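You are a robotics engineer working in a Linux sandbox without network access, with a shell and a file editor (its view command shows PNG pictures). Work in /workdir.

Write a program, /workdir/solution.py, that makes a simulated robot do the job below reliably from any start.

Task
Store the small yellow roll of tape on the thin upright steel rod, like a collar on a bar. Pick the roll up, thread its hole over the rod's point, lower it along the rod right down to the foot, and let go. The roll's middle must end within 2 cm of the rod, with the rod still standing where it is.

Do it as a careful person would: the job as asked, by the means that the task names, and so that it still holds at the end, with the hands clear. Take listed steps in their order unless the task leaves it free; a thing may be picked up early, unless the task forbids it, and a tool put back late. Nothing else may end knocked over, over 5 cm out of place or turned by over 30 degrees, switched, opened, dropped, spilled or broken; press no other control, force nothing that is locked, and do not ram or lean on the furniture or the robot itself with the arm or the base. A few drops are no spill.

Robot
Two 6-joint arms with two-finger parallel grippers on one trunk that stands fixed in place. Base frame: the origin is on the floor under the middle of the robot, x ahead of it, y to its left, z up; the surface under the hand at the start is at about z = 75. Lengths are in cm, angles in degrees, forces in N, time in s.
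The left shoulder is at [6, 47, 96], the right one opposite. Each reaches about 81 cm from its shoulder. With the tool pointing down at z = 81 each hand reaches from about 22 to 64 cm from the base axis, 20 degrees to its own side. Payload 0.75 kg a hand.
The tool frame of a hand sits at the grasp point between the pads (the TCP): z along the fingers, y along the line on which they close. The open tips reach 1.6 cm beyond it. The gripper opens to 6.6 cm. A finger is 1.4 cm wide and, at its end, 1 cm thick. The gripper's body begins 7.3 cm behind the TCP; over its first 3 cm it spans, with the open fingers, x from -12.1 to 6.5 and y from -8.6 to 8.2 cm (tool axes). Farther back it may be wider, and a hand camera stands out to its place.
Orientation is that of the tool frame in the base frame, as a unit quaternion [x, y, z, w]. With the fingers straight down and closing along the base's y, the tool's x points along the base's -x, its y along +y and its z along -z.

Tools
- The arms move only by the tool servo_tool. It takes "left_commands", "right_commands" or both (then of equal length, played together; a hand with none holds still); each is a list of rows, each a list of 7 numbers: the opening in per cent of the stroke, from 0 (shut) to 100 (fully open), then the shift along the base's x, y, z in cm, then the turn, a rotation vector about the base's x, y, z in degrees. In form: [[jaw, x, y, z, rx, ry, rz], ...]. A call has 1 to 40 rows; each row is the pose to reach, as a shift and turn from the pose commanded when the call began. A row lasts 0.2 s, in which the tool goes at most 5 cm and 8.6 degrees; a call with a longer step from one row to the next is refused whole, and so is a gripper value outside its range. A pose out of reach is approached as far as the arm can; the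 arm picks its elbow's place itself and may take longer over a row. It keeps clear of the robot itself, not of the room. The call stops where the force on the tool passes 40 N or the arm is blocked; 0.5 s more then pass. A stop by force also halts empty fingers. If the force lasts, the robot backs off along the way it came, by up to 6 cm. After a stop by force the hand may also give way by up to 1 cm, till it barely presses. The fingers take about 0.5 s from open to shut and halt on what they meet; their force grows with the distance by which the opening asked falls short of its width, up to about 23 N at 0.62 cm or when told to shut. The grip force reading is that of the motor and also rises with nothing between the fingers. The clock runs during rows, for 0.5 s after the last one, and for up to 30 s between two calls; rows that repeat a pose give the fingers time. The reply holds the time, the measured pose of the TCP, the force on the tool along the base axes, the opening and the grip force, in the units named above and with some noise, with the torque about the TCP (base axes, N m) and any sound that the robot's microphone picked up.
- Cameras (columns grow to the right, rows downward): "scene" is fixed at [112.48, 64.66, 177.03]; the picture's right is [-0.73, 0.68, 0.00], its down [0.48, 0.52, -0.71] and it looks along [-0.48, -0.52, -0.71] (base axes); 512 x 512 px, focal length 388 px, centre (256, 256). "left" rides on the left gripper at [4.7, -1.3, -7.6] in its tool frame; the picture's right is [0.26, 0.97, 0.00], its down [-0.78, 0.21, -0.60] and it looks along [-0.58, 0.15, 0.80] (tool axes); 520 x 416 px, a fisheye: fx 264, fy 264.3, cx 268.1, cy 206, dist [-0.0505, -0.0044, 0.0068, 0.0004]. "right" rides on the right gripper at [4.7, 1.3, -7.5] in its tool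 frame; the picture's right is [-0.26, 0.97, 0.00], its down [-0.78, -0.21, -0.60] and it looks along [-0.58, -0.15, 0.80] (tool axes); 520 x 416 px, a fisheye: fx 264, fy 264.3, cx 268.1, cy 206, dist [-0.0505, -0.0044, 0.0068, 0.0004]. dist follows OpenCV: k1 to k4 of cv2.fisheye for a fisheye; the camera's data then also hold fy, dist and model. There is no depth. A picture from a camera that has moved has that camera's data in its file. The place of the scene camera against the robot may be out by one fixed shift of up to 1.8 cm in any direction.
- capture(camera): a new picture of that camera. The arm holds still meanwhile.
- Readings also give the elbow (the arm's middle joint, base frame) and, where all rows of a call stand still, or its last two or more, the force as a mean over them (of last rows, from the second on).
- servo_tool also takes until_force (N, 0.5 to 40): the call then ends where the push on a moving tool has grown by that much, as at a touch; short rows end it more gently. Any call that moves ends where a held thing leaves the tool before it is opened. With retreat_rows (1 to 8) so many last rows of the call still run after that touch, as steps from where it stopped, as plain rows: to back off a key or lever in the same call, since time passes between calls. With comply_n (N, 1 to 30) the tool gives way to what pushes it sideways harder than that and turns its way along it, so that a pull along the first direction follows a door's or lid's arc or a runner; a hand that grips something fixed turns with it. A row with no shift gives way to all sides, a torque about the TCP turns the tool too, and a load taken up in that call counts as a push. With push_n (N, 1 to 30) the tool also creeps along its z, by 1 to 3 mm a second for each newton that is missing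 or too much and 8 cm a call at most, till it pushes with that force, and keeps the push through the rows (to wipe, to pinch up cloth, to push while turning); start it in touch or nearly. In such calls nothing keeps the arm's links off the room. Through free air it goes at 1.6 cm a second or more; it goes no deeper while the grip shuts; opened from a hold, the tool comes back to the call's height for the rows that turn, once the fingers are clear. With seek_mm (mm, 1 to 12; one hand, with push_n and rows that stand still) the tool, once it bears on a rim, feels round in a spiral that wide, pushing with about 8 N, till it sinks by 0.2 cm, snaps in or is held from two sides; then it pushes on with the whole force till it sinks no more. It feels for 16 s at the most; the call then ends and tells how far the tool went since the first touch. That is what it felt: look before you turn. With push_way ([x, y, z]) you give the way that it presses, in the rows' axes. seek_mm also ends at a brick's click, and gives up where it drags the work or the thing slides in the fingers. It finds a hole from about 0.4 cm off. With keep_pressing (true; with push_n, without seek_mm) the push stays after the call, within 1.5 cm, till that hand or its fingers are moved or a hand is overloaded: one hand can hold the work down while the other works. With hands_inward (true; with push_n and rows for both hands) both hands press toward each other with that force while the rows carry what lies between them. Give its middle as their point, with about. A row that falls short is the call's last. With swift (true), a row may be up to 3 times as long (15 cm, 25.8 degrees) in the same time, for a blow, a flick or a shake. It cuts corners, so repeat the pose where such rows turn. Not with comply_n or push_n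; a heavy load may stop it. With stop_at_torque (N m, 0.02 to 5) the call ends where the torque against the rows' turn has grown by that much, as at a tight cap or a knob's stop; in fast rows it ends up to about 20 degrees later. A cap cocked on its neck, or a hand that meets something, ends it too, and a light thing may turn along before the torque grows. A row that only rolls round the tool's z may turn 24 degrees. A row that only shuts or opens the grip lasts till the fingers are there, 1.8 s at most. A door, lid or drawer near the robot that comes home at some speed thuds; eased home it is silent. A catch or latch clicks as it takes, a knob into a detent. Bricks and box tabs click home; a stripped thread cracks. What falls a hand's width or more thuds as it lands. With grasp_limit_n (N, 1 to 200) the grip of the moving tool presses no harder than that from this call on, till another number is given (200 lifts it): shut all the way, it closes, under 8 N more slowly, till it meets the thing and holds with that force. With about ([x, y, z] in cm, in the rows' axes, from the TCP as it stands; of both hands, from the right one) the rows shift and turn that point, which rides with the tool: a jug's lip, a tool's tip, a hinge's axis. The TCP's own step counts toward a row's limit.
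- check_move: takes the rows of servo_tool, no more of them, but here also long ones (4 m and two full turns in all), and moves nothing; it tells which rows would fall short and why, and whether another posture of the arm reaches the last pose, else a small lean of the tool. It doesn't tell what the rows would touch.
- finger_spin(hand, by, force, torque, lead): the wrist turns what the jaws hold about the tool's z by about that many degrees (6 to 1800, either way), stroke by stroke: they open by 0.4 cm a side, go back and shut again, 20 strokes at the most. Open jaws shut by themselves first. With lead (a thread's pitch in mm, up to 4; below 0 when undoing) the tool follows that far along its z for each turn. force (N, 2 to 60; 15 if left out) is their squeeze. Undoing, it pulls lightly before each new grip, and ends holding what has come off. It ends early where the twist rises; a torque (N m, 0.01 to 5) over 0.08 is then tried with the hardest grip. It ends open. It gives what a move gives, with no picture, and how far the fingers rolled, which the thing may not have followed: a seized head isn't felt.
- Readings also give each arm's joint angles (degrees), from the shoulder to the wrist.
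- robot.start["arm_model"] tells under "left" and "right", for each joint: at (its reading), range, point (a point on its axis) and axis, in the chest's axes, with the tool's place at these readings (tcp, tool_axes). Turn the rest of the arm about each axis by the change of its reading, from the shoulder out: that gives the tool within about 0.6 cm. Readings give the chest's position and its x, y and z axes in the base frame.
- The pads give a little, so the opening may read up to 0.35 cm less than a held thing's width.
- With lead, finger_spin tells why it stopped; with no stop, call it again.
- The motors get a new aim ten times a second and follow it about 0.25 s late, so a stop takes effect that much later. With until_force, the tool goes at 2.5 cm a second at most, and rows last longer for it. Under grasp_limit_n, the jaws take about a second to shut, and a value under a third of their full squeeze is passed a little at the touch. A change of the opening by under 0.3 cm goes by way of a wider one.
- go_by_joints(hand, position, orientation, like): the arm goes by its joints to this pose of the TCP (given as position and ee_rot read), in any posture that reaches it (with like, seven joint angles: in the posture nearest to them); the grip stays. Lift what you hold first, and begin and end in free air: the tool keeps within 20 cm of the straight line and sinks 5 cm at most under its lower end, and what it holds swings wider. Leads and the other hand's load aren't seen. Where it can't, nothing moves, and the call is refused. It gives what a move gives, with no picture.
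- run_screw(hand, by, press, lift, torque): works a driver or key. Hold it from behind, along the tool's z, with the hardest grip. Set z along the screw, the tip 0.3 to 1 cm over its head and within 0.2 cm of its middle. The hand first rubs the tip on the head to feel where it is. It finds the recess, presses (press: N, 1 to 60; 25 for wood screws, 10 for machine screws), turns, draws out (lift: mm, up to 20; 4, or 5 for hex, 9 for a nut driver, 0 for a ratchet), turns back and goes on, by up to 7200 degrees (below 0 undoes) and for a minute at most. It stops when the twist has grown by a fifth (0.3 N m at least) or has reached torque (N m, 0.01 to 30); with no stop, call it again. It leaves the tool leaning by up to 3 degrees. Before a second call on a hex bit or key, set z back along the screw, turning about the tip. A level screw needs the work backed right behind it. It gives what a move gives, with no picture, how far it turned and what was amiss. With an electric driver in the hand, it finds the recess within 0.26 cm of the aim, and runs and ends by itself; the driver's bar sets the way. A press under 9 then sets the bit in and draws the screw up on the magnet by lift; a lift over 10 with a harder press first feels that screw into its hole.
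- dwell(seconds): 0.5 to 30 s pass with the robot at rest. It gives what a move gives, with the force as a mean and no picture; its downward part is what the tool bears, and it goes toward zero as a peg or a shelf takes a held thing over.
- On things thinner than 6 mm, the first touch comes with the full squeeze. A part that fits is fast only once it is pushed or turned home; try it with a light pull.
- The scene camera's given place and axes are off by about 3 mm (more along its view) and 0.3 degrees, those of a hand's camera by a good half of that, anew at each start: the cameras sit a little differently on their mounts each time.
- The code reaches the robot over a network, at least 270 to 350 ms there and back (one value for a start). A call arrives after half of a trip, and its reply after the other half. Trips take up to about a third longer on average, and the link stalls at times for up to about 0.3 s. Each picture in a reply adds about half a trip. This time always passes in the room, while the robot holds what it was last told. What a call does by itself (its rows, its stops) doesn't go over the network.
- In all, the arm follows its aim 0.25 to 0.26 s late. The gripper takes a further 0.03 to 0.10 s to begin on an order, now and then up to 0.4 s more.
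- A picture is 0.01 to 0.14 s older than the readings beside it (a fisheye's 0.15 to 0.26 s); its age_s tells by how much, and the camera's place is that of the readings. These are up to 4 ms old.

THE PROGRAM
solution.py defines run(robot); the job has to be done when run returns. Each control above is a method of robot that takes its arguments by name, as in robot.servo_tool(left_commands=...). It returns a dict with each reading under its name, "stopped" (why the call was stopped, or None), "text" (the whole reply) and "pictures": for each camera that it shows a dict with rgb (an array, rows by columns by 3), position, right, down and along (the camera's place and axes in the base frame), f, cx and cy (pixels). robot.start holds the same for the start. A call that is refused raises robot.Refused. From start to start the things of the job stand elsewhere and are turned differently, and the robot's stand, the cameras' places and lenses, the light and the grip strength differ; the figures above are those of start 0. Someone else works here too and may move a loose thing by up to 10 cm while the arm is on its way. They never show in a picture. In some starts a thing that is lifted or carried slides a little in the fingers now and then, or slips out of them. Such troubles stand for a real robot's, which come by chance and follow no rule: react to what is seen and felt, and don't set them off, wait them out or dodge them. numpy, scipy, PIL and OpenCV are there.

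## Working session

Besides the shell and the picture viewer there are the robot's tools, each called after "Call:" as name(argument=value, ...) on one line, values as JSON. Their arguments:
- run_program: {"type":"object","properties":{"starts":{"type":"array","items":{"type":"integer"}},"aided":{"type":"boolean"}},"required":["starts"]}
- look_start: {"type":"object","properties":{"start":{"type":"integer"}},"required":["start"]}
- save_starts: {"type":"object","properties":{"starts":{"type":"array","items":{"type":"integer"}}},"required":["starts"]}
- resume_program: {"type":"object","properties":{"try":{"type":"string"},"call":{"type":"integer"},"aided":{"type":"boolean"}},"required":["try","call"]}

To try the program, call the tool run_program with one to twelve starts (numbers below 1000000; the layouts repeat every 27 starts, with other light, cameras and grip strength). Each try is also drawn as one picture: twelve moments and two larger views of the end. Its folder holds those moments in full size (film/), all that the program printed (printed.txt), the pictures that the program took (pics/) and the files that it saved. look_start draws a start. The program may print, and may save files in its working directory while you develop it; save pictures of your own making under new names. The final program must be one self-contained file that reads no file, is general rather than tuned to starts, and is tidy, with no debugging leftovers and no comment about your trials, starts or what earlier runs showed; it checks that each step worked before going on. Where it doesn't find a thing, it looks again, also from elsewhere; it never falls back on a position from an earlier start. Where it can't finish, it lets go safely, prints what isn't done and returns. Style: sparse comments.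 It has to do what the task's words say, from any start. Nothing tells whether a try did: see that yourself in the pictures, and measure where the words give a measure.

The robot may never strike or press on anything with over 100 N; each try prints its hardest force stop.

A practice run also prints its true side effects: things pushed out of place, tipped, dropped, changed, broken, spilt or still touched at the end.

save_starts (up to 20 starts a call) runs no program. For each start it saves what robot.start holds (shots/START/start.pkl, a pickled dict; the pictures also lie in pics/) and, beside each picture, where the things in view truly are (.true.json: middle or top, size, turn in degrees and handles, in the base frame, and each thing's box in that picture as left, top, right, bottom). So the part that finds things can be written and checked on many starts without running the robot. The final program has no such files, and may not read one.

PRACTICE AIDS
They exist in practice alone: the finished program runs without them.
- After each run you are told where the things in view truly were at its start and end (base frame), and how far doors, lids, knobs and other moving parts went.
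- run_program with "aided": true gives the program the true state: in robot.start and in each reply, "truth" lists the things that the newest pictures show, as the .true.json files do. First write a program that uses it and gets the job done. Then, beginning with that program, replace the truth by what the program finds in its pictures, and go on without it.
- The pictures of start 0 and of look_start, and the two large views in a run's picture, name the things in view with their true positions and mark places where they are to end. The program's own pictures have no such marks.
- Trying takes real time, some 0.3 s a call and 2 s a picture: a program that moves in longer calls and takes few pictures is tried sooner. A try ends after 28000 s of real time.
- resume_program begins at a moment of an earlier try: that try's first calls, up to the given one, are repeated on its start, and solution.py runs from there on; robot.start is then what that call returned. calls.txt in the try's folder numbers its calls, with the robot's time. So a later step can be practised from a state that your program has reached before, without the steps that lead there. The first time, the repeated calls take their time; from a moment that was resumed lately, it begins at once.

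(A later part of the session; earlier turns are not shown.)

Call:
run_program(starts=[27,28,29,30,31,32,33,34,35,36,37,38])

```text
start 27: the program ran to its end; ended at 274 s after 151 calls; force stops 0; side effects: none; picture: runs/009_start27/film.png
truly, at the start (base frame, cm): insulating tape middle [38.8, -26.1, 75.9], turned 80.0 degrees; welding table top top [65.0, 5.0, 75.0], turned -90.0 degrees; thin pointed rod middle [50.5, 13.7, 81.9], turned -90.0 degrees; masking tape middle [56.0, -33.7, 76.2], turned -90.0 degrees
truly, at the end (base frame, cm): insulating tape middle [50.5, 14.0, 76.7], turned 80.0 degrees; welding table top top [65.0, 5.0, 75.0], turned -90.0 degrees; masking tape middle [56.0, -33.7, 76.2], turned -90.0 degrees; thin pointed rod middle [50.5, 13.7, 81.8], turned -90.0 degrees
trying again: the roll isn't lying where it was
trying again: the roll slid in the fingers
trying again: the roll slid in the fingers
done: the roll lies round the rod, on its foot

start 28: the program ran to its end; ended at 117 s after 60 calls; force stops 0; side effects: none; picture: runs/009_start28/film.png
truly, at the start (base frame, cm): insulating tape middle [37.0, -28.5, 75.9], turned -171.0 degrees; welding table top top [60.0, 0.0, 75.0], turned -90.0 degrees; masking tape middle [51.0, -38.7, 76.2], turned -90.0 degrees; thin pointed rod middle [41.8, 5.9, 81.9], turned -90.0 degrees
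truly, at the end (base frame, cm): insulating tape middle [42.0, 5.7, 76.7], turned 130.0 degrees; welding table top top [60.0, 0.0, 75.0], turned -90.0 degrees; masking tape middle [51.0, -38.7, 76.2], turned -90.0 degrees
trying again: the roll has been moved
done: the roll lies round the rod, on its foot

start 29: the program ran to its end; ended at 88 s after 47 calls; force stops 0; side effects: none; picture: runs/009_start29/film.png
truly, at the start (base frame, cm): insulating tape middle [31.4, 15.5, 75.9], turned 26.0 degrees; welding table top top [60.0, 0.0, 75.0], turned -90.0 degrees; thin pointed rod middle [41.7, 15.0, 81.9], turned -90.0 degrees; masking tape middle [51.0, -8.3, 76.2], turned -90.0 degrees
truly, at the end (base frame, cm): insulating tape middle [42.0, 15.1, 76.7], turned 58.0 degrees; welding table top top [60.0, 0.0, 75.0], turned -90.0 degrees; thin pointed rod middle [41.7, 15.0, 81.8], turned -90.0 degrees
done: the roll lies round the rod, on its foot

start 30: the program ran to its end; ended at 92 s after 46 calls; force stops 0; side effects: none; picture: runs/009_start30/film.png
truly, at the start (base frame, cm): insulating tape middle [25.2, -7.3, 75.9], turned 107.0 degrees; welding table top top [60.0, 5.0, 75.0], turned -90.0 degrees; thin pointed rod middle [58.0, 16.2, 81.9], turned -90.0 degrees; masking tape middle [41.3, -17.5, 76.2], turned -90.0 degrees
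truly, at the end (base frame, cm): insulating tape middle [58.2, 16.4, 76.7], turned -167.0 degrees; welding table top top [60.0, 5.0, 75.0], turned -90.0 degrees; masking tape middle [41.3, -17.5, 76.2], turned -90.0 degrees
done: the roll lies round the rod, on its foot

start 31: the program ran to its end; ended at 127 s after 59 calls; force stops 0; side effects: none; picture: runs/009_start31/film.png
truly, at the start (base frame, cm): insulating tape middle [22.4, -2.0, 75.9], turned 2.0 degrees; welding table top top [60.0, -5.0, 75.0], turned -90.0 degrees; thin pointed rod middle [55.0, 21.1, 81.9], turned -90.0 degrees; masking tape middle [51.0, -20.3, 76.2], turned -90.0 degrees
truly, at the end (base frame, cm): insulating tape middle [55.1, 21.2, 76.7], turned 85.0 degrees; welding table top top [60.0, -5.0, 75.0], turned -90.0 degrees; masking tape middle [51.0, -20.3, 76.2], turned -90.0 degrees; thin pointed rod middle [55.0, 21.1, 81.8], turned -90.0 degrees
trying again: the roll isn't lying where it was
done: the roll lies round the rod, on its foot

start 32: the program ran to its end; ended at 119 s after 59 calls; force stops 0; side effects: none; picture: runs/009_start32/film.png
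truly, at the start (base frame, cm): insulating tape middle [31.1, 10.3, 75.9], turned 90.0 degrees; welding table top top [55.0, 5.0, 75.0], turned -90.0 degrees; masking tape middle [46.0, -2.8, 76.2], turned -90.0 degrees; thin pointed rod middle [50.4, 7.9, 81.9], turned -90.0 degrees
truly, at the end (base frame, cm): insulating tape middle [50.6, 7.9, 76.7], turned 117.0 degrees; welding table top top [55.0, 5.0, 75.0], turned -90.0 degrees
trying again: the roll has been moved
done: the roll lies round the rod, on its foot

start 33: the program ran to its end; ended at 87 s after 46 calls; force stops 0; side effects: none; picture: runs/009_start33/film.png
truly, at the start (base frame, cm): insulating tape middle [45.6, -6.8, 75.9], turned 111.0 degrees; welding table top top [60.0, 5.0, 75.0], turned -90.0 degrees; thin pointed rod middle [48.5, 7.9, 81.9], turned -90.0 degrees; masking tape middle [51.0, -29.7, 76.2], turned -90.0 degrees
truly, at the end (base frame, cm): insulating tape middle [48.6, 7.7, 76.7], turned 77.0 degrees; welding table top top [60.0, 5.0, 75.0], turned -90.0 degrees; masking tape middle [51.0, -29.7, 76.2], turned -90.0 degrees
done: the roll lies round the rod, on its foot

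start 34: the program ran to its end; ended at 90 s after 48 calls; force stops 0; side effects: none; picture: runs/009_start34/film.png
truly, at the start (base frame, cm): insulating tape middle [29.1, -6.6, 75.9], turned -100.0 degrees; welding table top top [60.0, 0.0, 75.0], turned -90.0 degrees; thin pointed rod middle [54.7, 24.5, 81.9], turned -90.0 degrees; masking tape middle [51.5, -26.8, 76.2], turned -90.0 degrees
truly, at the end (base frame, cm): insulating tape middle [54.7, 24.2, 76.7], turned -58.0 degrees; welding table top top [60.0, 0.0, 75.0], turned -90.0 degrees; masking tape middle [51.5, -26.8, 76.2], turned -90.0 degrees; thin pointed rod middle [54.7, 24.5, 81.8], turned -90.0 degrees
done: the roll lies round the rod, on its foot

start 35: the program ran to its end; ended at 87 s after 47 calls; force stops 0; side effects: none; picture: runs/009_start35/film.png
truly, at the start (base frame, cm): insulating tape middle [45.0, -3.1, 75.9], turned 80.0 degrees; welding table top top [60.0, 0.0, 75.0], turned -90.0 degrees; masking tape middle [51.0, -14.7, 76.2], turned -90.0 degrees; thin pointed rod middle [57.9, 16.8, 81.9], turned -90.0 degrees; gas nozzle middle [77.4, -20.9, 76.1], turned -19.0 degrees
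truly, at the end (base frame, cm): insulating tape middle [58.1, 16.4, 76.7], turned 115.0 degrees; welding table top top [60.0, 0.0, 75.0], turned -90.0 degrees
done: the roll lies round the rod, on its foot

start 36: the program ran to its end; ended at 120 s after 61 calls; force stops 0; side effects: none; picture: runs/009_start36/film.png
truly, at the start (base frame, cm): insulating tape middle [39.8, 7.0, 75.9], turned 6.0 degrees; welding table top top [65.0, 0.0, 75.0], turned -90.0 degrees; masking tape middle [56.0, -8.7, 76.2], turned -90.0 degrees; thin pointed rod middle [63.2, 13.6, 81.9], turned -90.0 degrees
truly, at the end (base frame, cm): insulating tape middle [63.0, 13.5, 76.7], turned 79.0 degrees; welding table top top [65.0, 0.0, 75.0], turned -90.0 degrees
trying again: the roll has been moved
done: the roll lies round the rod, on its foot

start 37: the program ran to its end; ended at 176 s after 92 calls; force stops 0; side effects: none; picture: runs/009_start37/film.png
truly, at the start (base frame, cm): insulating tape middle [40.0, 2.1, 75.9], turned -68.0 degrees; welding table top top [55.0, 0.0, 75.0], turned -90.0 degrees; thin pointed rod middle [40.6, 28.6, 81.9], turned -90.0 degrees; welding torch middle [76.9, -36.4, 78.9], turned -19.0 degrees; masking tape middle [49.4, -22.0, 76.2], turned -90.0 degrees
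truly, at the end (base frame, cm): insulating tape middle [40.6, 28.4, 76.7], turned 28.0 degrees; welding table top top [55.0, 0.0, 75.0], turned -90.0 degrees; thin pointed rod middle [40.6, 28.6, 81.8], turned -90.0 degrees; masking tape middle [49.4, -22.0, 76.2], turned -90.0 degrees
trying again: the left arm was stopped: stopped in row 8 (left hand): the held thing left the tool; the commanded pose is now the measured one
trying again: the left arm was stopped: stopped in row 7 (left hand): the held thing left the tool; the commanded pose is now the measured one
done: the roll lies round the rod, on its foot

start 38: the program ran to its end; ended at 146 s after 81 calls; force stops 0; side effects: none; picture: runs/009_start38/film.png
truly, at the start (base frame, cm): insulating tape middle [35.0, -18.3, 75.9], turned 83.0 degrees; welding table top top [60.0, 5.0, 75.0], turned -90.0 degrees; thin pointed rod middle [47.9, 16.7, 81.9], turned -90.0 degrees; masking tape middle [51.5, -29.2, 76.2], turned -90.0 degrees
truly, at the end (base frame, cm): insulating tape middle [48.1, 16.7, 76.7], turned 109.0 degrees; welding table top top [60.0, 5.0, 75.0], turned -90.0 degrees; masking tape middle [51.5, -29.2, 76.2], turned -90.0 degrees; thin pointed rod middle [47.9, 16.7, 81.8], turned -90.0 degrees
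done: the roll lies round the rod, on its foot
```

```bash
cd /workdir && grep -v "^  move\|^  look" runs/009_start27/debug.txt | cut -c1-200; echo ------; grep -v "^  look" runs/009_start37/debug.txt | cut -c1-220
```

```text
survey rod [50.32 13.75] [0.95 0.79 0.6 ] roll Roll(centre=array([ 38.82, -25.94,  75.95]), axis=array([0., 0., 1.]), quality=0.0) blue [ 56.  -33.6]
plans [(66, 52.0, -inf), (66, 52.0, -inf), (48, 52.0, 1.82), (-6, 10.0, 2.15), (-20, 52.0, 2.04), (-54, 52.0, -inf)]
  roll [ 38.72 -26.25  76.19] [0. 0. 1.] 0.91
station 0 miss 0.65 -0.13 0.14
  roll [ 33.48 -20.62  75.98] [0. 0. 1.] 0.42
RETRY the roll isn't lying where it was
survey rod [50.29 13.78] [0.99 0.8  0.64] roll Roll(centre=array([ 33.66, -20.47,  75.95]), axis=array([0., 0., 1.]), quality=0.0) blue [ 56.  -33.6]
plans [(68, 52.0, -inf), (68, 52.0, -inf), (48, 52.0, 1.82), (-6, 10.0, 2.15), (-20, 52.0, 2.04), (-54, 52.0, -inf)]
  roll [ 33.52 -20.71  76.2 ] [0. 0. 1.] 0.91
station 0 miss 0.49 -0.41 0.25
  roll [ 33.52 -20.72  76.1 ] [0. 0. 1.] 0.94
station 1 miss -0.49 -0.17 -0.34
  roll [ 33.61 -20.63  75.99] [0. 0. 1.] 0.97
station 2 miss 0.07 -0.24 -0.04
  roll [ 33.55 -20.57  76.13] [0. 0. 1.] 0.83
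station 3 miss -0.02 -0.05 -0.08
  roll [ 33.6  -20.46  76.15] [0. 0. 1.] 0.73
station 4 miss 0.16 0.08 0.04
  hold [0.71 0.03 0.95] -8.0 0.69 contact 0.5846153846153846
  hold [0.72 0.02 0.94] -7.9 0.7 contact 0.5358974358974359
lower 75.95 [0.56 0.07 1.28]
RETRY the roll slid in the fingers
survey rod [50.32 13.74] [0.95 0.82 0.63] roll Roll(centre=array([ 34.57, -19.85,  75.95]), axis=array([0., 0., 1.]), quality=0.0) blue [ 56.  -33.6]
plans [(67, 52.0, -inf), (67, 52.0, -inf), (48, 52.0, 1.82), (13, 10.0, 2.1), (-20, 52.0, 2.04), (-54, 52.0, -inf)]
  roll [ 34.47 -20.09  76.33] [0. 0. 1.] 0.91
station 0 miss 0.44 -0.65 0.32
  roll [ 34.46 -20.09  76.17] [0. 0. 1.] 0.97
station 1 miss -0.69 0.20 -0.68
  roll [ 34.52 -19.98  76.06] [0. 0. 1.] 0.96
station 2 miss -0.17 -0.03 0.02
  roll [ 34.67 -19.97  76.02] [0. 0. 1.] 0.78
station 3 miss 0.02 -0.02 0.07
  roll [ 34.7  -19.95  76.01] [0. 0. 1.] 0.71
station 4 miss 0.00 -0.08 -0.07
  hold [0.4  0.07 1.54] -8.9 0.7 contact 1.023076923076923
put down at [38.   -6.   75.95] -6.0 5.0
  hold [0.21 0.04 1.65] -10.2 0.7 contact 0.9256410256410256
  hold [0.22 0.06 1.54] -10.4 0.71 contact 1.023076923076923
  hold [0.21 0.05 1.61] -10.4 0.71 contact 0.9256410256410256
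lower 78.74026125202244 [-0.11 -0.22 -0.39]
  hold [0.21 0.05 1.6 ] -10.5 0.73 contact 0.9256410256410256
lower 76.74026125202244 [-0.41 -0.31 -0.27]
survey rod [50.31 13.78] [0.97 0.82 0.61] roll Roll(centre=array([37.8 , -6.09, 75.95]), axis=array([0., 0., 1.]), quality=0.0) blue [ 56.  -33.6]
plans [(-20, 52.0, 2.02), (-13, 32.0, 2.1), (20, 52.0, 2.04), (-6, 10.0, 2.15), (-20, 52.0, 2.04), (-54, 52.0, -inf)]
  roll [37.85 -5.98 76.09] [0. 0. 1.] 0.95
station 0 miss 0.60 -0.49 0.29
  roll [37.84 -6.04 76.  ] [0. 0. 1.] 0.96
station 1 miss -0.75 -0.21 -0.45
  roll [37.84 -6.1  75.99] [0. 0. 1.] 0.93
station 2 miss 0.16 0.03 0.00
  roll [37.84 -6.09 75.99] [0. 0. 1.] 0.96
station 3 miss -0.10 0.00 -0.23
  roll [37.86 -6.04 75.98] [0. 0. 1.] 0.95
station 4 miss -0.11 0.16 0.08
  hold [ 0.96 -0.    1.66] 51.3 0.85 contact 0.6333333333333333
  hold [0.96 0.   1.66] 51.3 0.84 contact 0.6333333333333333
lower 75.95 [ 0.53 -0.6   2.49]
RETRY the roll slid in the fingers
survey rod [50.31 13.75] [0.97 0.98 0.6 ] roll Roll(centre=array([37.87, -6.29, 75.95]), axis=array([0., 0., 1.]), quality=0.0) blue [ 56.  -33.6]
plans [(-34, 52.0, 1.93), (13, 32.0, 2.09), (20, 52.0, 2.04), (-6, 10.0, 2.15), (-20, 52.0, 2.04), (-54, 52.0, -inf)]
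  roll [37.92 -6.21 76.12] [0. 0. 1.] 0.91
station 0 miss 0.41 -0.51 0.38
  roll [37.96 -6.25 75.99] [0. 0. 1.] 0.97
station 1 miss -0.51 -0.23 -0.32
  roll [37.94 -6.27 75.96] [0. 0. 1.] 0.95
station 2 miss -0.04 0.16 -0.11
  roll [37.96 -6.28 75.96] [0. 0. 1.] 0.94
station 3 miss 0.03 0.01 0.03
  roll [37.95 -6.28 75.97] [0. 0. 1.] 0.94
station 4 miss 0.00 -0.01 -0.05
  hold [ 0.25 -0.    0.92] 51.5 0.94 contact 1.51025641025641
  hold [0.43 0.01 0.91] 51.4 0.95 contact 1.3153846153846154
  hold [0.42 0.01 0.92] 51.3 0.96 contact 1.3153846153846154
rod [50.34 13.86] [1. 1.]
  hold [0.41 0.01 0.93] 51.3 0.95 contact 1.3153846153846154
hover 3.0 [-0.37 -0.1  -0.3 ] [50.36 13.83] [1.   0.98 0.45]
  hold [0.41 0.01 0.92] 51.3 0.95 contact 1.3153846153846154
hover 1.2 [ 0.    0.08 -0.03] [50.34 13.89] [1.   1.   0.55]
  hold [0.41 0.01 0.92] 51.3 0.91 contact 1.3153846153846154
lower 87.15 [ 0.08 -0.2   0.13]
  hold [0.52 0.01 0.78] 50.8 0.95 contact 1.1692307692307693
lower 82.75 [-0.05  0.13 -0.  ]
  hold [0.52 0.01 0.77] 50.8 0.94 contact 1.1692307692307693
lower 78.75 [-0.59  0.23 -0.59]
  hold [0.53 0.   0.77] 50.7 0.94 contact 1.1692307692307693
lower 76.75 [-0.12  0.15  0.09]
  roll [50.28 14.13 76.97] [0. 0. 1.] 0.94
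end Roll(centre=array([50.28, 14.13, 76.97]), axis=array([0., 0., 1.]), quality=np.float64(0.9375)) [50.28 13.82] 0.3787289354329306
------
  move left t=5.5 to=[ 28.  40. 104.] miss=[ 0.11 -0.05  0.24] turn=[0.22 0.42 0.01] w=6.59 F=[6.5, -4.0, 6.7] q=[ 19. -48.   0. 138.  -2.  55.  -1.]
  move right t=7.6 to=[ 39.33 -60.49  99.  ] miss=[-0.01  0.06 -1.11] turn=[-0.57  1.37 -0.  ] w=6.6 F=[0.5, 0.1, -7.7] q=[-22.   4.   0. 100.   0.  79. -22.]
  move right t=10.1 to=[ 28. -40. 104.] miss=[ 0.18 -0.1   1.41] turn=[ 0.69 -1.48  0.24] w=6.6 F=[7.3, 0.3, 7.4] q=[ 18. -49.   0. 136.  -1.  56.   1.]
survey rod [40.44 28.84] [0.97 1.   0.66] roll Roll(centre=array([39.68,  2.5 , 75.95]), axis=array([0., 0., 1.]), quality=0.0) blue [ 49.2 -22. ]
plans [(-20, 52.0, 2.04), (-27, 32.0, 1.98), (-20, 52.0, 2.04), (-20, 32.0, 2.04), (-41, 52.0, 1.87), (-66, 52.0, -inf)]
  move left t=20.3 to=[37.46  9.73 98.  ] miss=[-0.14  0.57 -0.34] turn=[ 0.15 -0.31 -0.7 ] w=6.59 F=[-11.2, 9.3, -2.0] q=[ 43.   9.   0. 104.  26.  39. -50.]
  move left t=24.3 to=[37.46  9.73 84.77] miss=[ 0.07 -0.58  0.56] turn=[-0.03 -0.18  0.79] w=6.59 F=[2.0, -2.9, 5.7] q=[  41.   24.    0.  119.  108.   26. -136.]
  roll [39.82  2.43 76.12] [0. 0. 1.] 1.0
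station 0 miss 0.23 0.06 0.08
  move left t=27.9 to=[38.3   7.36 79.94] miss=[-0.12  0.7  -0.57] turn=[-0.28  0.8  -0.65] w=6.59 F=[-6.5, 6.9, 6.8] q=[  42.   34.    0.  115.  120.   29. -148.]
  roll [39.8   2.35 76.04] [0. 0. 1.] 1.0
station 1 miss -0.77 0.08 -0.52
  move left t=31.1 to=[38.93  5.18 78.26] miss=[-0.1  -0.07 -0.05] turn=[ 0.65 -0.15  0.06] w=6.59 F=[-7.6, 8.1, 7.7] q=[  44.   39.    0.  109.  120.   28. -146.]
  roll [39.79  2.33 76.05] [0. 0. 1.] 0.99
station 2 miss 0.05 -0.17 -0.05
  move left t=33.4 to=[39.34  3.83 77.42] miss=[ 0.1   0.05 -0.04] turn=[0.02 0.   0.08] w=6.59 F=[-7.8, 9.4, 6.1] q=[  44.   42.    0.  105.  119.   28. -145.]
  roll [39.82  2.33 76.02] [0. 0. 1.] 0.99
station 3 miss -0.01 0.06 0.02
  move left t=35.7 to=[39.66  2.88 76.83] miss=[0.09 0.01 0.08] turn=[0.08 0.12 0.03] w=6.59 F=[-9.8, 10.2, 6.8] q=[  45.   43.    0.  103.  119.   27. -144.]
  roll [39.85  2.32 76.  ] [0. 0. 1.] 0.92
station 4 miss 0.03 0.05 0.09
  move left t=38.6 to=[39.75  2.85 76.9 ] miss=[ 0.01 -0.01 -0.04] turn=[ 0.13  0.01 -0.2 ] w=6.06 F=[-4.5, 7.0, 6.0] q=[  45.   43.    0.  102.  119.   27. -144.]
  move left t=40.9 to=[39.76  2.84 82.36] miss=[-0.2   0.05 -1.95] turn=[ 0.72  1.4  -0.44] w=6.06 F=[8.2, -6.8, -11.1] q=[  45.   38.    0.  103.  106.   25. -130.]
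  hold [0.37 0.04 0.93] 52.4 0.93 contact 1.3641025641025641
  move left t=44.8 to=[39.56  2.88 99.  ] miss=[ 0.24 -0.31 -4.9 ] turn=[ 0.09 -0.09 -0.23] w=0.0 F=[2.7, -1.9, 4.4] q=[ 45.  21.   0.  99.  64.  27. -83.]
RETRY the left arm was stopped: stopped in row 8 (left hand): the held thing left the tool; the commanded pose is now the measured one
  move left t=47.0 to=[39.8   2.57 94.1 ] miss=[ 0.05  0.06 -0.19] turn=[-0.23 -0.2  -0.17] w=6.58 F=[1.7, -2.2, 4.6] q=[ 45.  22.   0. 100.  64.  26. -84.]
  move left t=48.8 to=[39.85  2.63 99.  ] miss=[-0.16  0.11 -2.54] turn=[ 0.69  2.3  -0.86] w=6.58 F=[-1.2, 1.1, -8.5] q=[ 45.  19.   0.  96.  52.  31. -70.]
  move left t=52.6 to=[ 28.  40. 104.] miss=[ 0.46 -0.2   2.77] turn=[-0.88 -2.33  1.15] w=6.58 F=[7.4, -5.5, 4.5] q=[ 20. -48.   0. 134.  -1.  57.  -3.]
survey rod [40.41 28.89] [0.98 1.   0.64] roll Roll(centre=array([37.56,  2.39, 75.95]), axis=array([0., 0., 1.]), quality=0.0) blue [ 49.2 -22. ]
plans [(-20, 52.0, 2.04), (-6, 10.0, 2.15), (20, 52.0, 2.04), (-20, 32.0, 2.04), (41, 52.0, 1.86), (-66, 52.0, -inf)]
  move left t=62.4 to=[35.57  9.69 98.  ] miss=[-0.35  0.53 -0.5 ] turn=[ 0.2   0.41 -0.88] w=6.58 F=[-10.2, 9.7, -1.9] q=[ 45.   7.   0. 106.  26.  39. -49.]
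  move left t=66.0 to=[35.57  9.69 84.77] miss=[-0.02 -0.43  0.46] turn=[-0.13 -0.34  0.66] w=6.58 F=[1.3, -3.0, 5.1] q=[  42.   22.    0.  122.  111.   27. -140.]
  roll [37.58  2.34 76.12] [0. 0. 1.] 1.0
station 0 miss 0.06 0.14 -0.04
  move left t=69.7 to=[36.22  7.33 79.95] miss=[ 0.01  0.42 -0.47] turn=[ 0.01  1.13 -0.35] w=6.58 F=[-6.4, 7.6, 6.9] q=[  43.   33.    0.  117.  120.   29. -149.]
  roll [37.53  2.27 76.05] [0. 0. 1.] 0.96
station 1 miss -0.41 0.00 -0.50
  move left t=72.5 to=[36.75  5.13 78.27] miss=[ 0.01  0.17 -0.11] turn=[-0.12  0.05 -0.48] w=6.58 F=[-7.0, 7.0, 8.0] q=[  45.   37.    0.  112.  123.   29. -150.]
  roll [37.55  2.26 76.07] [0. 0. 1.] 0.95
station 2 miss -0.15 0.02 -0.06
  move left t=74.9 to=[37.14  3.77 77.44] miss=[ 0.   -0.04  0.03] turn=[ 0.23 -0.21  0.23] w=6.58 F=[-6.7, 9.3, 6.9] q=[  46.   40.    0.  109.  123.   29. -149.]
  roll [37.55  2.26 76.05] [0. 0. 1.] 0.93
station 3 miss 0.06 -0.05 0.12
  move left t=77.1 to=[37.4   2.81 76.87] miss=[-0.01  0.08 -0.1 ] turn=[ 0.1   0.14 -0.03] w=6.58 F=[-7.4, 9.6, 7.1] q=[  47.   42.    0.  106.  123.   28. -149.]
  roll [37.54  2.27 76.04] [0. 0. 1.] 0.93
station 4 miss -0.05 -0.02 -0.04
  move left t=80.1 to=[37.36  2.87 76.82] miss=[ 0.1  -0.06 -0.04] turn=[-0.13  0.01 -0.16] w=6.0 F=[-4.9, 4.5, 7.5] q=[  47.   42.    0.  106.  124.   28. -149.]
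  move left t=83.0 to=[37.46  2.81 82.28] miss=[-0.21  0.05 -1.67] turn=[ 0.87  1.68 -0.6 ] w=0.0 F=[-1.9, 1.5, -1.1] q=[  47.   36.    0.  107.  110.   25. -134.]
RETRY the left arm was stopped: stopped in row 7 (left hand): the held thing left the tool; the commanded pose is now the measured one
  move left t=85.2 to=[37.25  2.86 80.61] miss=[ 0.02 -0.03  0.05] turn=[-0.05 -0.25  0.19] w=6.59 F=[-1.3, 1.7, 0.2] q=[  47.   36.    0.  107.  110.   25. -134.]
  move left t=87.9 to=[37.27  2.83 99.  ] miss=[ 0.14 -0.22 -1.64] turn=[ 0.4   1.57 -0.48] w=6.59 F=[-1.0, -0.3, -8.6] q=[ 47.  16.   0.  99.  52.  30. -70.]
  move left t=91.6 to=[ 28.  40. 104.] miss=[ 0.41 -0.29  2.41] turn=[-0.8  -2.49  0.88] w=6.59 F=[8.3, -5.4, 4.9] q=[ 20. -48.   0. 135.  -1.  56.  -3.]
survey rod [40.37 28.88] [0.97 1.   0.65] roll Roll(centre=array([36.82,  2.31, 75.95]), axis=array([0., 0., 1.]), quality=0.0) blue [ 49.2 -22. ]
plans [(-41, 52.0, 1.77), (-6, 10.0, 2.15), (20, 52.0, 2.04), (20, 32.0, 2.04), (41, 52.0, 1.85), (-66, 52.0, -inf)]
  move left t=102.0 to=[37.67  9.83 98.  ] miss=[-0.35  0.61 -0.48] turn=[ 0.22  0.19 -1.01] w=6.59 F=[-12.1, 9.4, -2.0] q=[ 38.  14.   0.  95.  35.  56. -78.]
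  move left t=105.9 to=[37.67  9.83 84.77] miss=[ 0.01 -0.14  0.53] turn=[ 0.14 -0.12  0.94] w=6.59 F=[2.3, -1.6, 4.8] q=[  34.   29.    0.  108.   75.   46. -126.]
  roll [36.97  2.28 76.11] [0. 0. 1.] 0.99
station 0 miss 0.01 0.04 0.06
  move left t=109.6 to=[37.54  7.41 79.93] miss=[-0.17  0.41 -0.43] turn=[ 0.34  0.54 -0.89] w=6.59 F=[-9.3, 8.9, 6.3] q=[  36.   38.    0.  104.   82.   44. -131.]
  roll [36.79  2.37 76.1 ] [0. 0. 1.] 0.98
station 1 miss -0.36 -0.22 -0.40
  move left t=112.6 to=[37.12  5.32 78.32] miss=[-0.04  0.03 -0.03] turn=[-0.01  0.11 -0.11] w=6.59 F=[-8.6, 8.3, 7.7] q=[  39.   42.    0.  101.   84.   42. -132.]
  roll [36.79  2.34 76.11] [0. 0. 1.] 0.96
station 2 miss -0.01 -0.07 0.02
  move left t=115.0 to=[36.97  3.89 77.48] miss=[-0.    0.12 -0.05] turn=[-0.01  0.07  0.29] w=6.59 F=[-9.1, 9.6, 6.8] q=[  40.   44.    0.   98.   85.   42. -132.]
  roll [36.8   2.34 76.1 ] [0. 0. 1.] 0.95
station 3 miss -0.06 -0.03 0.02
  move left t=117.2 to=[36.86  2.9  76.92] miss=[ 0.02  0.11 -0.06] turn=[ 0.1   0.12 -0.13] w=6.59 F=[-8.8, 10.0, 6.9] q=[  41.   46.    0.   96.   86.   41. -131.]
  roll [36.81  2.33 76.07] [0. 0. 1.] 0.96
station 4 miss -0.06 -0.02 -0.00
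  move left t=120.1 to=[36.85  2.95 76.89] miss=[ 0.11 -0.03 -0.03] turn=[ 0.19  0.08 -0.21] w=6.09 F=[-7.7, 7.8, 6.4] q=[  41.   46.    0.   96.   85.   41. -130.]
  move left t=122.5 to=[36.96  2.92 82.36] miss=[ 0.    0.01 -1.85] turn=[ 0.44  0.99 -0.79] w=6.09 F=[10.7, -10.7, -10.3] q=[  41.   40.    0.   97.   78.   42. -121.]
  hold [0.26 0.03 0.98] 51.9 0.93 contact 1.51025641025641
  move left t=126.7 to=[37.04  2.78 99.  ] miss=[ 0.19 -0.3  -0.43] turn=[ 0.62  0.4  -0.44] w=6.09 F=[-2.3, 0.0, -9.0] q=[ 42.  22.   0.  88.  55.  53. -87.]
  move left t=133.2 to=[33.13 22.01 98.  ] miss=[ 0.12 -0.25  1.79] turn=[-2.6  -1.17  2.43] w=5.94 F=[3.3, -3.0, -3.1] q=[ 61.  -3.   0. 113. -38.  65.  83.]
  hold [0.59 0.03 0.94] 51.1 0.86 contact 1.0717948717948718
  move left t=136.5 to=[30.85 31.75 98.  ] miss=[-0.07 -0.17  0.42] turn=[ 0.04  0.03 -0.56] w=5.94 F=[5.3, -10.2, 1.2] q=[ 52. -20.   0. 133. -40.  58.  82.]
  hold [0.59 0.03 0.94] 51.0 0.85 contact 1.0717948717948718
rod [40.3  28.74] [0.78 0.91]
  move left t=141.4 to=[39.94 28.63 96.69] miss=[-0.26  0.48  0.09] turn=[0.54 0.01 0.31] w=5.94 F=[-8.6, 7.3, -0.1] q=[ 49.  -3.   0. 129. -70.  49. 105.]
  move left t=143.3 to=[39.95 28.63 93.7 ] miss=[ 0.41 -0.23  0.38] turn=[ 0.35 -0.75 -0.86] w=5.94 F=[0.4, -1.0, 6.3] q=[ 49.   2.   0. 129. -74.  48. 113.]
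  hold [0.78 0.03 1.13] 50.7 0.95 contact 0.8282051282051281
hover 3.0 [ 0.49  0.01 -0.01] [40.3  28.73] [0.78 0.92 0.27]
  move left t=147.0 to=[39.94 28.62 92.17] miss=[0.1  0.03 0.04] turn=[-0.16  0.16 -0.09] w=5.94 F=[1.7, -2.0, 5.9] q=[ 49.   4.   0. 131. -76.  46. 115.]
  hold [0.79 0.03 1.12] 50.8 0.95 contact 0.8282051282051281
hover 1.2 [ 0.01  0.04 -0.03] [40.25 28.74] [0.78 0.93 0.47]
  move left t=150.9 to=[39.9  28.63 88.47] miss=[ 0.07  0.01 -0.02] turn=[ 0.01  0.02 -0.09] w=5.94 F=[1.7, -2.7, 6.1] q=[ 49.  10.   0. 133. -83.  44. 126.]
  hold [0.79 0.03 1.12] 50.8 0.94 contact 0.8282051282051281
lower 87.15 [-0.09  0.05 -0.09]
  move left t=154.8 to=[39.9  28.63 84.07] miss=[-0.03 -0.09 -0.05] turn=[0.3  0.07 0.15] w=5.91 F=[1.2, -2.7, 5.7] q=[ 49.  18.   0. 134. -93.  44. 139.]
  hold [0.99 0.03 1.32] 48.2 0.88 contact 0.5846153846153846
lower 82.75 [-0.09  0.09 -0.25]
  move left t=158.3 to=[39.88 28.62 80.35] miss=[-0.26  0.4  -0.36] turn=[-0.26  0.91  0.41] w=5.91 F=[-4.3, 5.8, 8.0] q=[  49.   26.    0.  134. -100.   45.  149.]
  hold [0.99 0.03 1.32] 48.2 0.94 contact 0.5846153846153846
lower 78.75 [-0.32  0.37 -0.46]
  move left t=161.3 to=[39.88 28.62 78.35] miss=[ 0.14 -0.04  0.11] turn=[-0.21 -0.34  0.1 ] w=5.91 F=[-5.8, 7.2, 11.7] q=[  49.   29.    0.  132. -103.   46.  153.]
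  hold [0.99 0.03 1.3 ] 49.1 0.95 contact 0.5846153846153846
lower 76.75 [ 0.1  -0.04  0.16]
  move left t=163.6 to=[39.97 28.57 78.23] miss=[ 0.13 -0.05  0.12] turn=[ 0.09 -0.1  -0.01] w=5.91 F=[-6.9, 6.8, 12.4] q=[  49.   29.    0.  132. -103.   46.  154.]
  move left t=165.7 to=[40.1  28.53 78.35] miss=[-0.03 -0.01 -0.1 ] turn=[ 0.04  0.12 -0.14] w=6.61 F=[-4.4, 3.7, 6.2] q=[  49.   30.    0.  132. -104.   46.  154.]
  move left t=168.1 to=[39.1  28.29 82.75] miss=[ 0.11 -0.02 -0.84] turn=[-0.62  0.41  0.44] w=6.61 F=[6.2, -7.2, -10.2] q=[ 51.  22.   0. 133. -94.  45. 143.]
  move left t=170.2 to=[33.37 26.88 87.91] miss=[ 0.21 -0.31  0.31] turn=[ 0.27 -0.08 -0.  ] w=6.61 F=[7.5, -9.6, -7.6] q=[ 62.   8.   0. 136. -75.  52. 129.]
  roll [40.28 28.57 77.01] [0. 0. 1.] 0.98
end Roll(centre=array([40.28, 28.57, 77.01]), axis=array([0., 0., 1.]), quality=np.float64(0.9791666666666666)) [40.66 28.9 ] 0.8116099615891773
  move left t=173.7 to=[33.41 26.37 99.  ] miss=[-0.13  0.01 -0.48] turn=[-0.11  0.21  0.7 ] w=6.61 F=[0.6, -0.2, -9.5] q=[ 63.  -8.   0. 129. -61.  61. 103.]
  move left t=176.3 to=[ 28.  40. 104.] miss=[0.44 0.01 0.77] turn=[ 1.07 -0.13 -1.64] w=6.61 F=[8.6, -4.4, 2.3] q=[ 14. -47.   0. 137.   5.  54.  -8.]
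```

View /workdir/runs/009_start37/film.png

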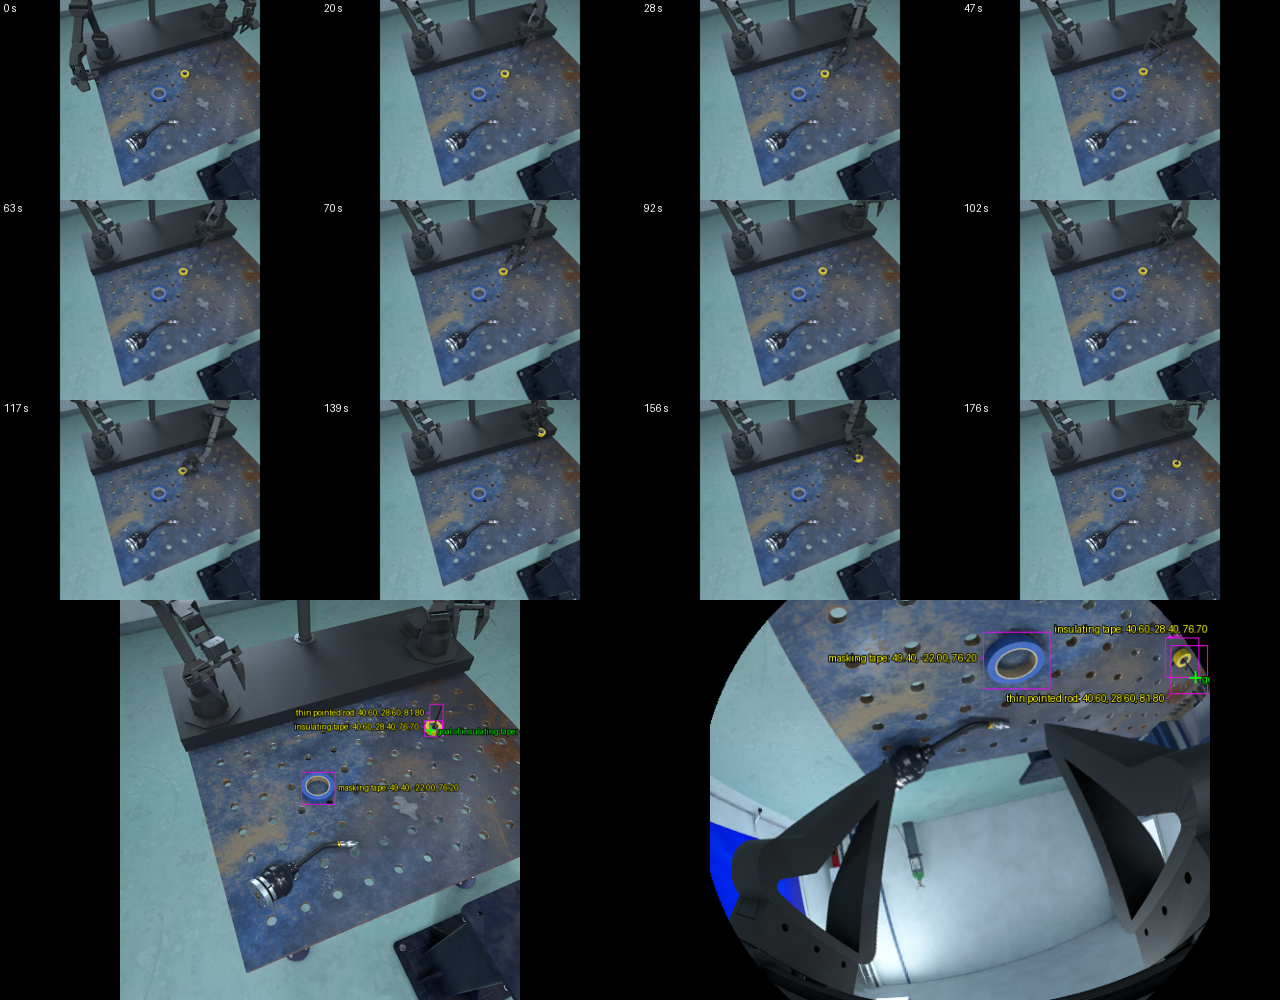

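```bash
cd /workdir && ls runs/009_start27/pics | grep png | tr '\n' ' '; cat mont.py; grep -n "" runs/009_start27/debug.txt | sed -n 22,75p | cut -c1-230
```

```text
000_left.png 000_right.png 000_scene.png 004_scene.png 005_left.png 006_right.png 009_right.png 010_scene.png 012_right.png 015_right.png 020_scene.png 021_left.png 022_right.png 025_right.png 026_scene.png 028_right.png 031_right.png 033_right.png 035_right.png 038_right.png 042_right.png 045_right.png 056_scene.png 057_left.png 058_right.png 061_right.png 062_scene.png 064_right.png 067_right.png 069_right.png 072_right.png 074_right.png 078_right.png 082_right.png 083_scene.png 085_right.png 088_right.png 090_right.png 097_scene.png 098_left.png 099_right.png 102_left.png 103_scene.png 105_left.png 107_left.png 110_left.png 112_left.png 114_left.png 118_left.png 120_left.png 131_scene.png 132_left.png 133_right.png 135_left.png 136_scene.png 138_left.png 140_left.png 142_left.png 144_left.png 147_left.png 150_left.png 154_left.png 156_left.png 157_scene.png 160_left.png 162_left.png 164_left.png 167_left.png 169_left.png 171_left.png 175_left.png import sys,cv2,numpy as np,glob
def mont(files,out,cols=3,scale=1.0):
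    ims=[]
    for f in files:
        im=cv2.imread(f); c=np.zeros((512 if 'scene' in ''.join(files) else 416,520,3),np.uint8); h,w=im.shape[:2]; c[:h,:w]=im[:c.shape[0],:520]
        cv2.putText(c,'/'.join(f.split('/')[-3::2]),(4,14),0,0.45,(0,0,255),1); ims.append(c)
    while len(ims)%cols: ims.append(0*ims[0])
    m=np.vstack([np.hstack(ims[i:i+cols]) for i in range(0,len(ims),cols)])
    cv2.imwrite(out,cv2.resize(m,None,fx=scale,fy=scale,interpolation=cv2.INTER_AREA))
if __name__=='__main__':
    run=sys.argv[1]; fs=[]
    for n in sys.argv[2:]: fs+=sorted(glob.glob(f'runs/{run}/pics/{int(n):03d}_*.png'))
    mont(fs,'pics/a.png',min(3,len(fs)))
22:  look left reg=True twist=[-0.68  0.32  2.2 ] offset=[-0.07 -0.07  0.51] fix=[ 0.19  0.04 -0.28] tcp=[ 27.63  40.01 104.65]
23:  look right reg=True twist=[-3.43  0.18  1.78] offset=[-0.08  0.14  0.17] fix=[ 0.22 -0.1  -0.14] tcp=[ 27.95 -38.74 105.12]
24:survey rod [50.29 13.78] [0.99 0.8  0.64] roll Roll(centre=array([ 33.66, -20.47,  75.95]), axis=array([0., 0., 1.]), quality=0.0) blue [ 56.  -33.6]
25:plans [(68, 52.0, -inf), (68, 52.0, -inf), (48, 52.0, 1.82), (-6, 10.0, 2.15), (-20, 52.0, 2.04), (-54, 52.0, -inf)]
26:  move right t=41.0 to=[ 28.23 -24.68  98.  ] miss=[-0.28 -0.49 -0.14] turn=[-0.25 -0.22  0.18] w=6.63 F=[-8.5, -9.6, -5.1] q=[ 48. -13.   0. 121.  -6.  62.  11.]
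27:  look right reg=True twist=[-4.14  0.58  1.3 ] offset=[-0.27 -0.24  0.11] fix=[ 0.22 -0.1  -0.14] tcp=[ 27.78 -25.54  97.84]
28:  move right t=44.6 to=[ 28.23 -24.68  84.94] miss=[0.25 0.11 0.55] turn=[-0.07 -0.34 -0.53] w=6.63 F=[2.3, 3.0, 7.5] q=[ 49.   2.   0. 132. -10.  36.  17.]
29:  look right reg=True twist=[-2.55  0.62  2.84] offset=[-0.1  -0.58  0.06] fix=[ 0.22 -0.1  -0.14] tcp=[ 28.7  -24.94  85.43]
30:  roll [ 33.52 -20.71  76.2 ] [0. 0. 1.] 0.91
31:station 0 miss 0.49 -0.41 0.25
32:  move right t=48.0 to=[ 29.98 -23.44  80.18] miss=[-0.5  -0.23 -0.42] turn=[0.37 0.76 0.24] w=6.63 F=[-8.5, -8.6, 5.4] q=[ 48.  14.   0. 131. -10.  27.  17.]
33:  look right reg=True twist=[-1.93  0.36  3.23] offset=[ 0.08 -0.77  0.04] fix=[ 0.22 -0.1  -0.14] tcp=[ 29.69 -23.88  79.74]
34:  roll [ 33.52 -20.72  76.1 ] [0. 0. 1.] 0.94
35:station 1 miss -0.49 -0.17 -0.34
36:  move right t=50.7 to=[ 31.72 -22.11  78.49] miss=[ 0.1  -0.11 -0.07] turn=[-0.1  -0.08  0.04] w=6.63 F=[-8.8, -7.9, 4.7] q=[ 47.  19.   0. 126.  -8.  26.  13.]
37:  look right reg=True twist=[-1.66  0.11  3.23] offset=[ 0.23 -0.72 -0.04] fix=[ 0.22 -0.1  -0.14] tcp=[ 32.01 -22.17  78.34]
38:  roll [ 33.61 -20.63  75.99] [0. 0. 1.] 0.97
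39:station 2 miss 0.07 -0.24 -0.04
40:  move right t=53.1 to=[ 32.92 -21.16  77.53] miss=[-0.06 -0.01 -0.11] turn=[ 0.    0.08 -0.  ] w=6.63 F=[-8.3, -9.7, 6.6] q=[ 47.  22.   0. 123.  -8.  26.  13.]
41:  look right reg=True twist=[-1.83  0.33  3.45] offset=[ 0.17 -0.65  0.11] fix=[ 0.22 -0.1  -0.14] tcp=[ 32.88 -21.15  77.58]
42:  roll [ 33.55 -20.57  76.13] [0. 0. 1.] 0.83
43:station 3 miss -0.02 -0.05 -0.08
44:  move right t=55.8 to=[ 33.66 -20.49  77.11] miss=[0.01 0.2  0.05] turn=[ 0.02 -0.33  0.03] w=6.63 F=[-9.4, -9.8, 3.8] q=[ 47.  24.   0. 120.  -8.  26.  13.]
45:  look right reg=True twist=[-1.85  0.43  3.6 ] offset=[ 0.24 -0.58  0.15] fix=[ 0.22 -0.1  -0.14] tcp=[ 33.79 -20.22  77.18]
46:  roll [ 33.6  -20.46  76.15] [0. 0. 1.] 0.73
47:station 4 miss 0.16 0.08 0.04
48:  move right t=60.3 to=[ 33.79 -20.22  77.18] miss=[0.02 0.03 0.01] turn=[0.22 0.4  0.02] w=6.08 F=[-7.6, -8.1, 3.8] q=[ 47.  24.   0. 120.  -8.  26.  13.]
49:  move right t=62.5 to=[ 33.8  -20.2   82.69] miss=[-0.44 -0.55 -1.26] turn=[-0.05  1.79  0.11] w=6.08 F=[-2.9, -2.4, -9.8] q=[ 46.  18.   0. 119.  -6.  35.  10.]
50:  look right reg=True twist=[-2.52  0.23  2.93] offset=[ 0.01 -0.56  0.1 ] fix=[ 0.22 -0.1  -0.14] tcp=[ 33.15 -20.75  81.4 ]
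51:  hold [0.71 0.03 0.95] -8.0 0.69 contact 0.5846153846153846
52:  move right t=65.9 to=[ 34.05 -20.15  77.  ] miss=[0.27 0.28 1.27] turn=[ 0.02 -1.55  0.22] w=6.08 F=[-8.1, -8.7, 5.1] q=[ 46.  23.   0. 119.  -9.  27.  14.]
53:  look right reg=True twist=[-1.9   0.36  3.28] offset=[ 0.18 -0.78  0.09] fix=[ 0.22 -0.1  -0.14] tcp=[ 34.58 -20.09  78.29]
54:  hold [0.72 0.02 0.94] -7.9 0.7 contact 0.5358974358974359
55:lower 75.95 [0.56 0.07 1.28]
56:  move right t=68.9 to=[ 34.58 -20.09  77.29] miss=[0.1  0.15 0.09] turn=[-0.05 -0.29 -0.12] w=6.08 F=[-1.5, -3.2, 4.5] q=[ 46.  24.   0. 119. -10.  25.  14.]
57:  move right t=70.2 to=[ 34.68 -19.94  76.92] miss=[0.01 0.01 0.28] turn=[0. 0. 0.] w=6.08 F=[-5.8, -8.0, 11.9] q=[ 46.  25.   0. 119. -10.  25.  15.]
58:  move right t=71.4 to=[ 34.69 -19.93  76.92] miss=[0.11 0.14 0.21] turn=[-0.01 -0.37 -0.04] w=6.08 F=[-4.9, -7.7, 15.3] q=[ 46.  25.   0. 119. -10.  25.  15.]
59:  move right t=73.4 to=[ 34.8  -19.79  77.12] miss=[-0.08  0.04 -0.28] turn=[ 0.13 -0.07 -0.12] w=6.58 F=[0.0, -2.0, 10.3] q=[ 47.  25.   0. 119. -11.  24.  16.]
60:  move right t=75.7 to=[ 33.93 -20.36  81.34] miss=[ 0.09 -0.   -1.2 ] turn=[0.16 1.13 0.29] w=6.61 F=[9.4, 9.5, -8.3] q=[ 47.  20.   0. 120.  -9.  30.  14.]
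61:  move right t=77.7 to=[ 29.26 -24.01  86.14] miss=[0.09 0.16 0.28] turn=[-0.24 -0.07 -0.23] w=6.61 F=[10.1, 9.9, -4.8] q=[ 49.   2.   0. 130.  -8.  38.  14.]
62:RETRY the roll slid in the fingers
63:  move right t=79.9 to=[ 29.35 -23.85  99.  ] miss=[-0.28 -0.34 -0.42] turn=[0.25 0.79 0.13] w=6.61 F=[-0.1, -0.9, -9.1] q=[ 49. -10.   0. 117.  -5.  64.  10.]
64:  move right t=82.2 to=[ 28. -40. 104.] miss=[0.34 0.57 0.92] turn=[ 0.04 -1.1  -0.09] w=6.61 F=[6.3, 6.6, 7.9] q=[ 27. -47.   0. 137.  -9.  55.   9.]
65:  look left reg=True twist=[-0.66  0.35  2.22] offset=[-0.06 -0.1   0.49] fix=[ 0.18  0.04 -0.28] tcp=[ 27.64  39.99 104.73]
66:  look right reg=True twist=[-3.35  0.19  1.81] offset=[-0.16  0.17  0.11] fix=[ 0.21 -0.1  -0.14] tcp=[ 28.03 -38.56 104.84]
67:survey rod [50.32 13.74] [0.95 0.82 0.63] roll Roll(centre=array([ 34.57, -19.85,  75.95]), axis=array([0., 0., 1.]), quality=0.0) blue [ 56.  -33.6]
68:plans [(67, 52.0, -inf), (67, 52.0, -inf), (48, 52.0, 1.82), (13, 10.0, 2.1), (-20, 52.0, 2.04), (-54, 52.0, -inf)]
69:  move right t=91.1 to=[ 30.78 -25.58  98.  ] miss=[-0.23 -0.34 -0.01] turn=[-0.39 -0.41  0.39] w=6.61 F=[-9.4, -8.0, -5.6] q=[ 40. -11.   0. 119.   0.  61. -18.]
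70:  look right reg=True twist=[-3.85 -1.22  1.54] offset=[-0.25  0.07  0.46] fix=[ 0.21 -0.1  -0.14] tcp=[ 30.55 -26.05  98.39]
71:  move right t=94.7 to=[ 30.78 -25.58  84.94] miss=[0.4  0.19 0.87] turn=[-0.03 -0.54 -0.16] w=6.61 F=[4.1, 2.1, 7.7] q=[ 41.   4.   0. 129.  -2.  37. -16.]
72:  look right reg=True twist=[-2.59 -0.75  3.03] offset=[-0.04 -0.34  0.3 ] fix=[ 0.21 -0.1  -0.14] tcp=[ 31.44 -25.82  85.63]
73:  roll [ 34.47 -20.09  76.33] [0. 0. 1.] 0.91
74:station 0 miss 0.44 -0.65 0.32
75:  move right t=98.0 to=[ 32.   -23.82  80.31] miss=[-0.69 -0.19 -0.74] turn=[0.06 0.75 0.18] w=6.61 F=[-8.4, -8.9, 5.1] q=[ 43.  16.   0. 129.  -1.  27. -15.]
```

```bash
cd /workdir && python mont.py 009_start27 38 42 45 74 78 88
```

```text
(no output)
```

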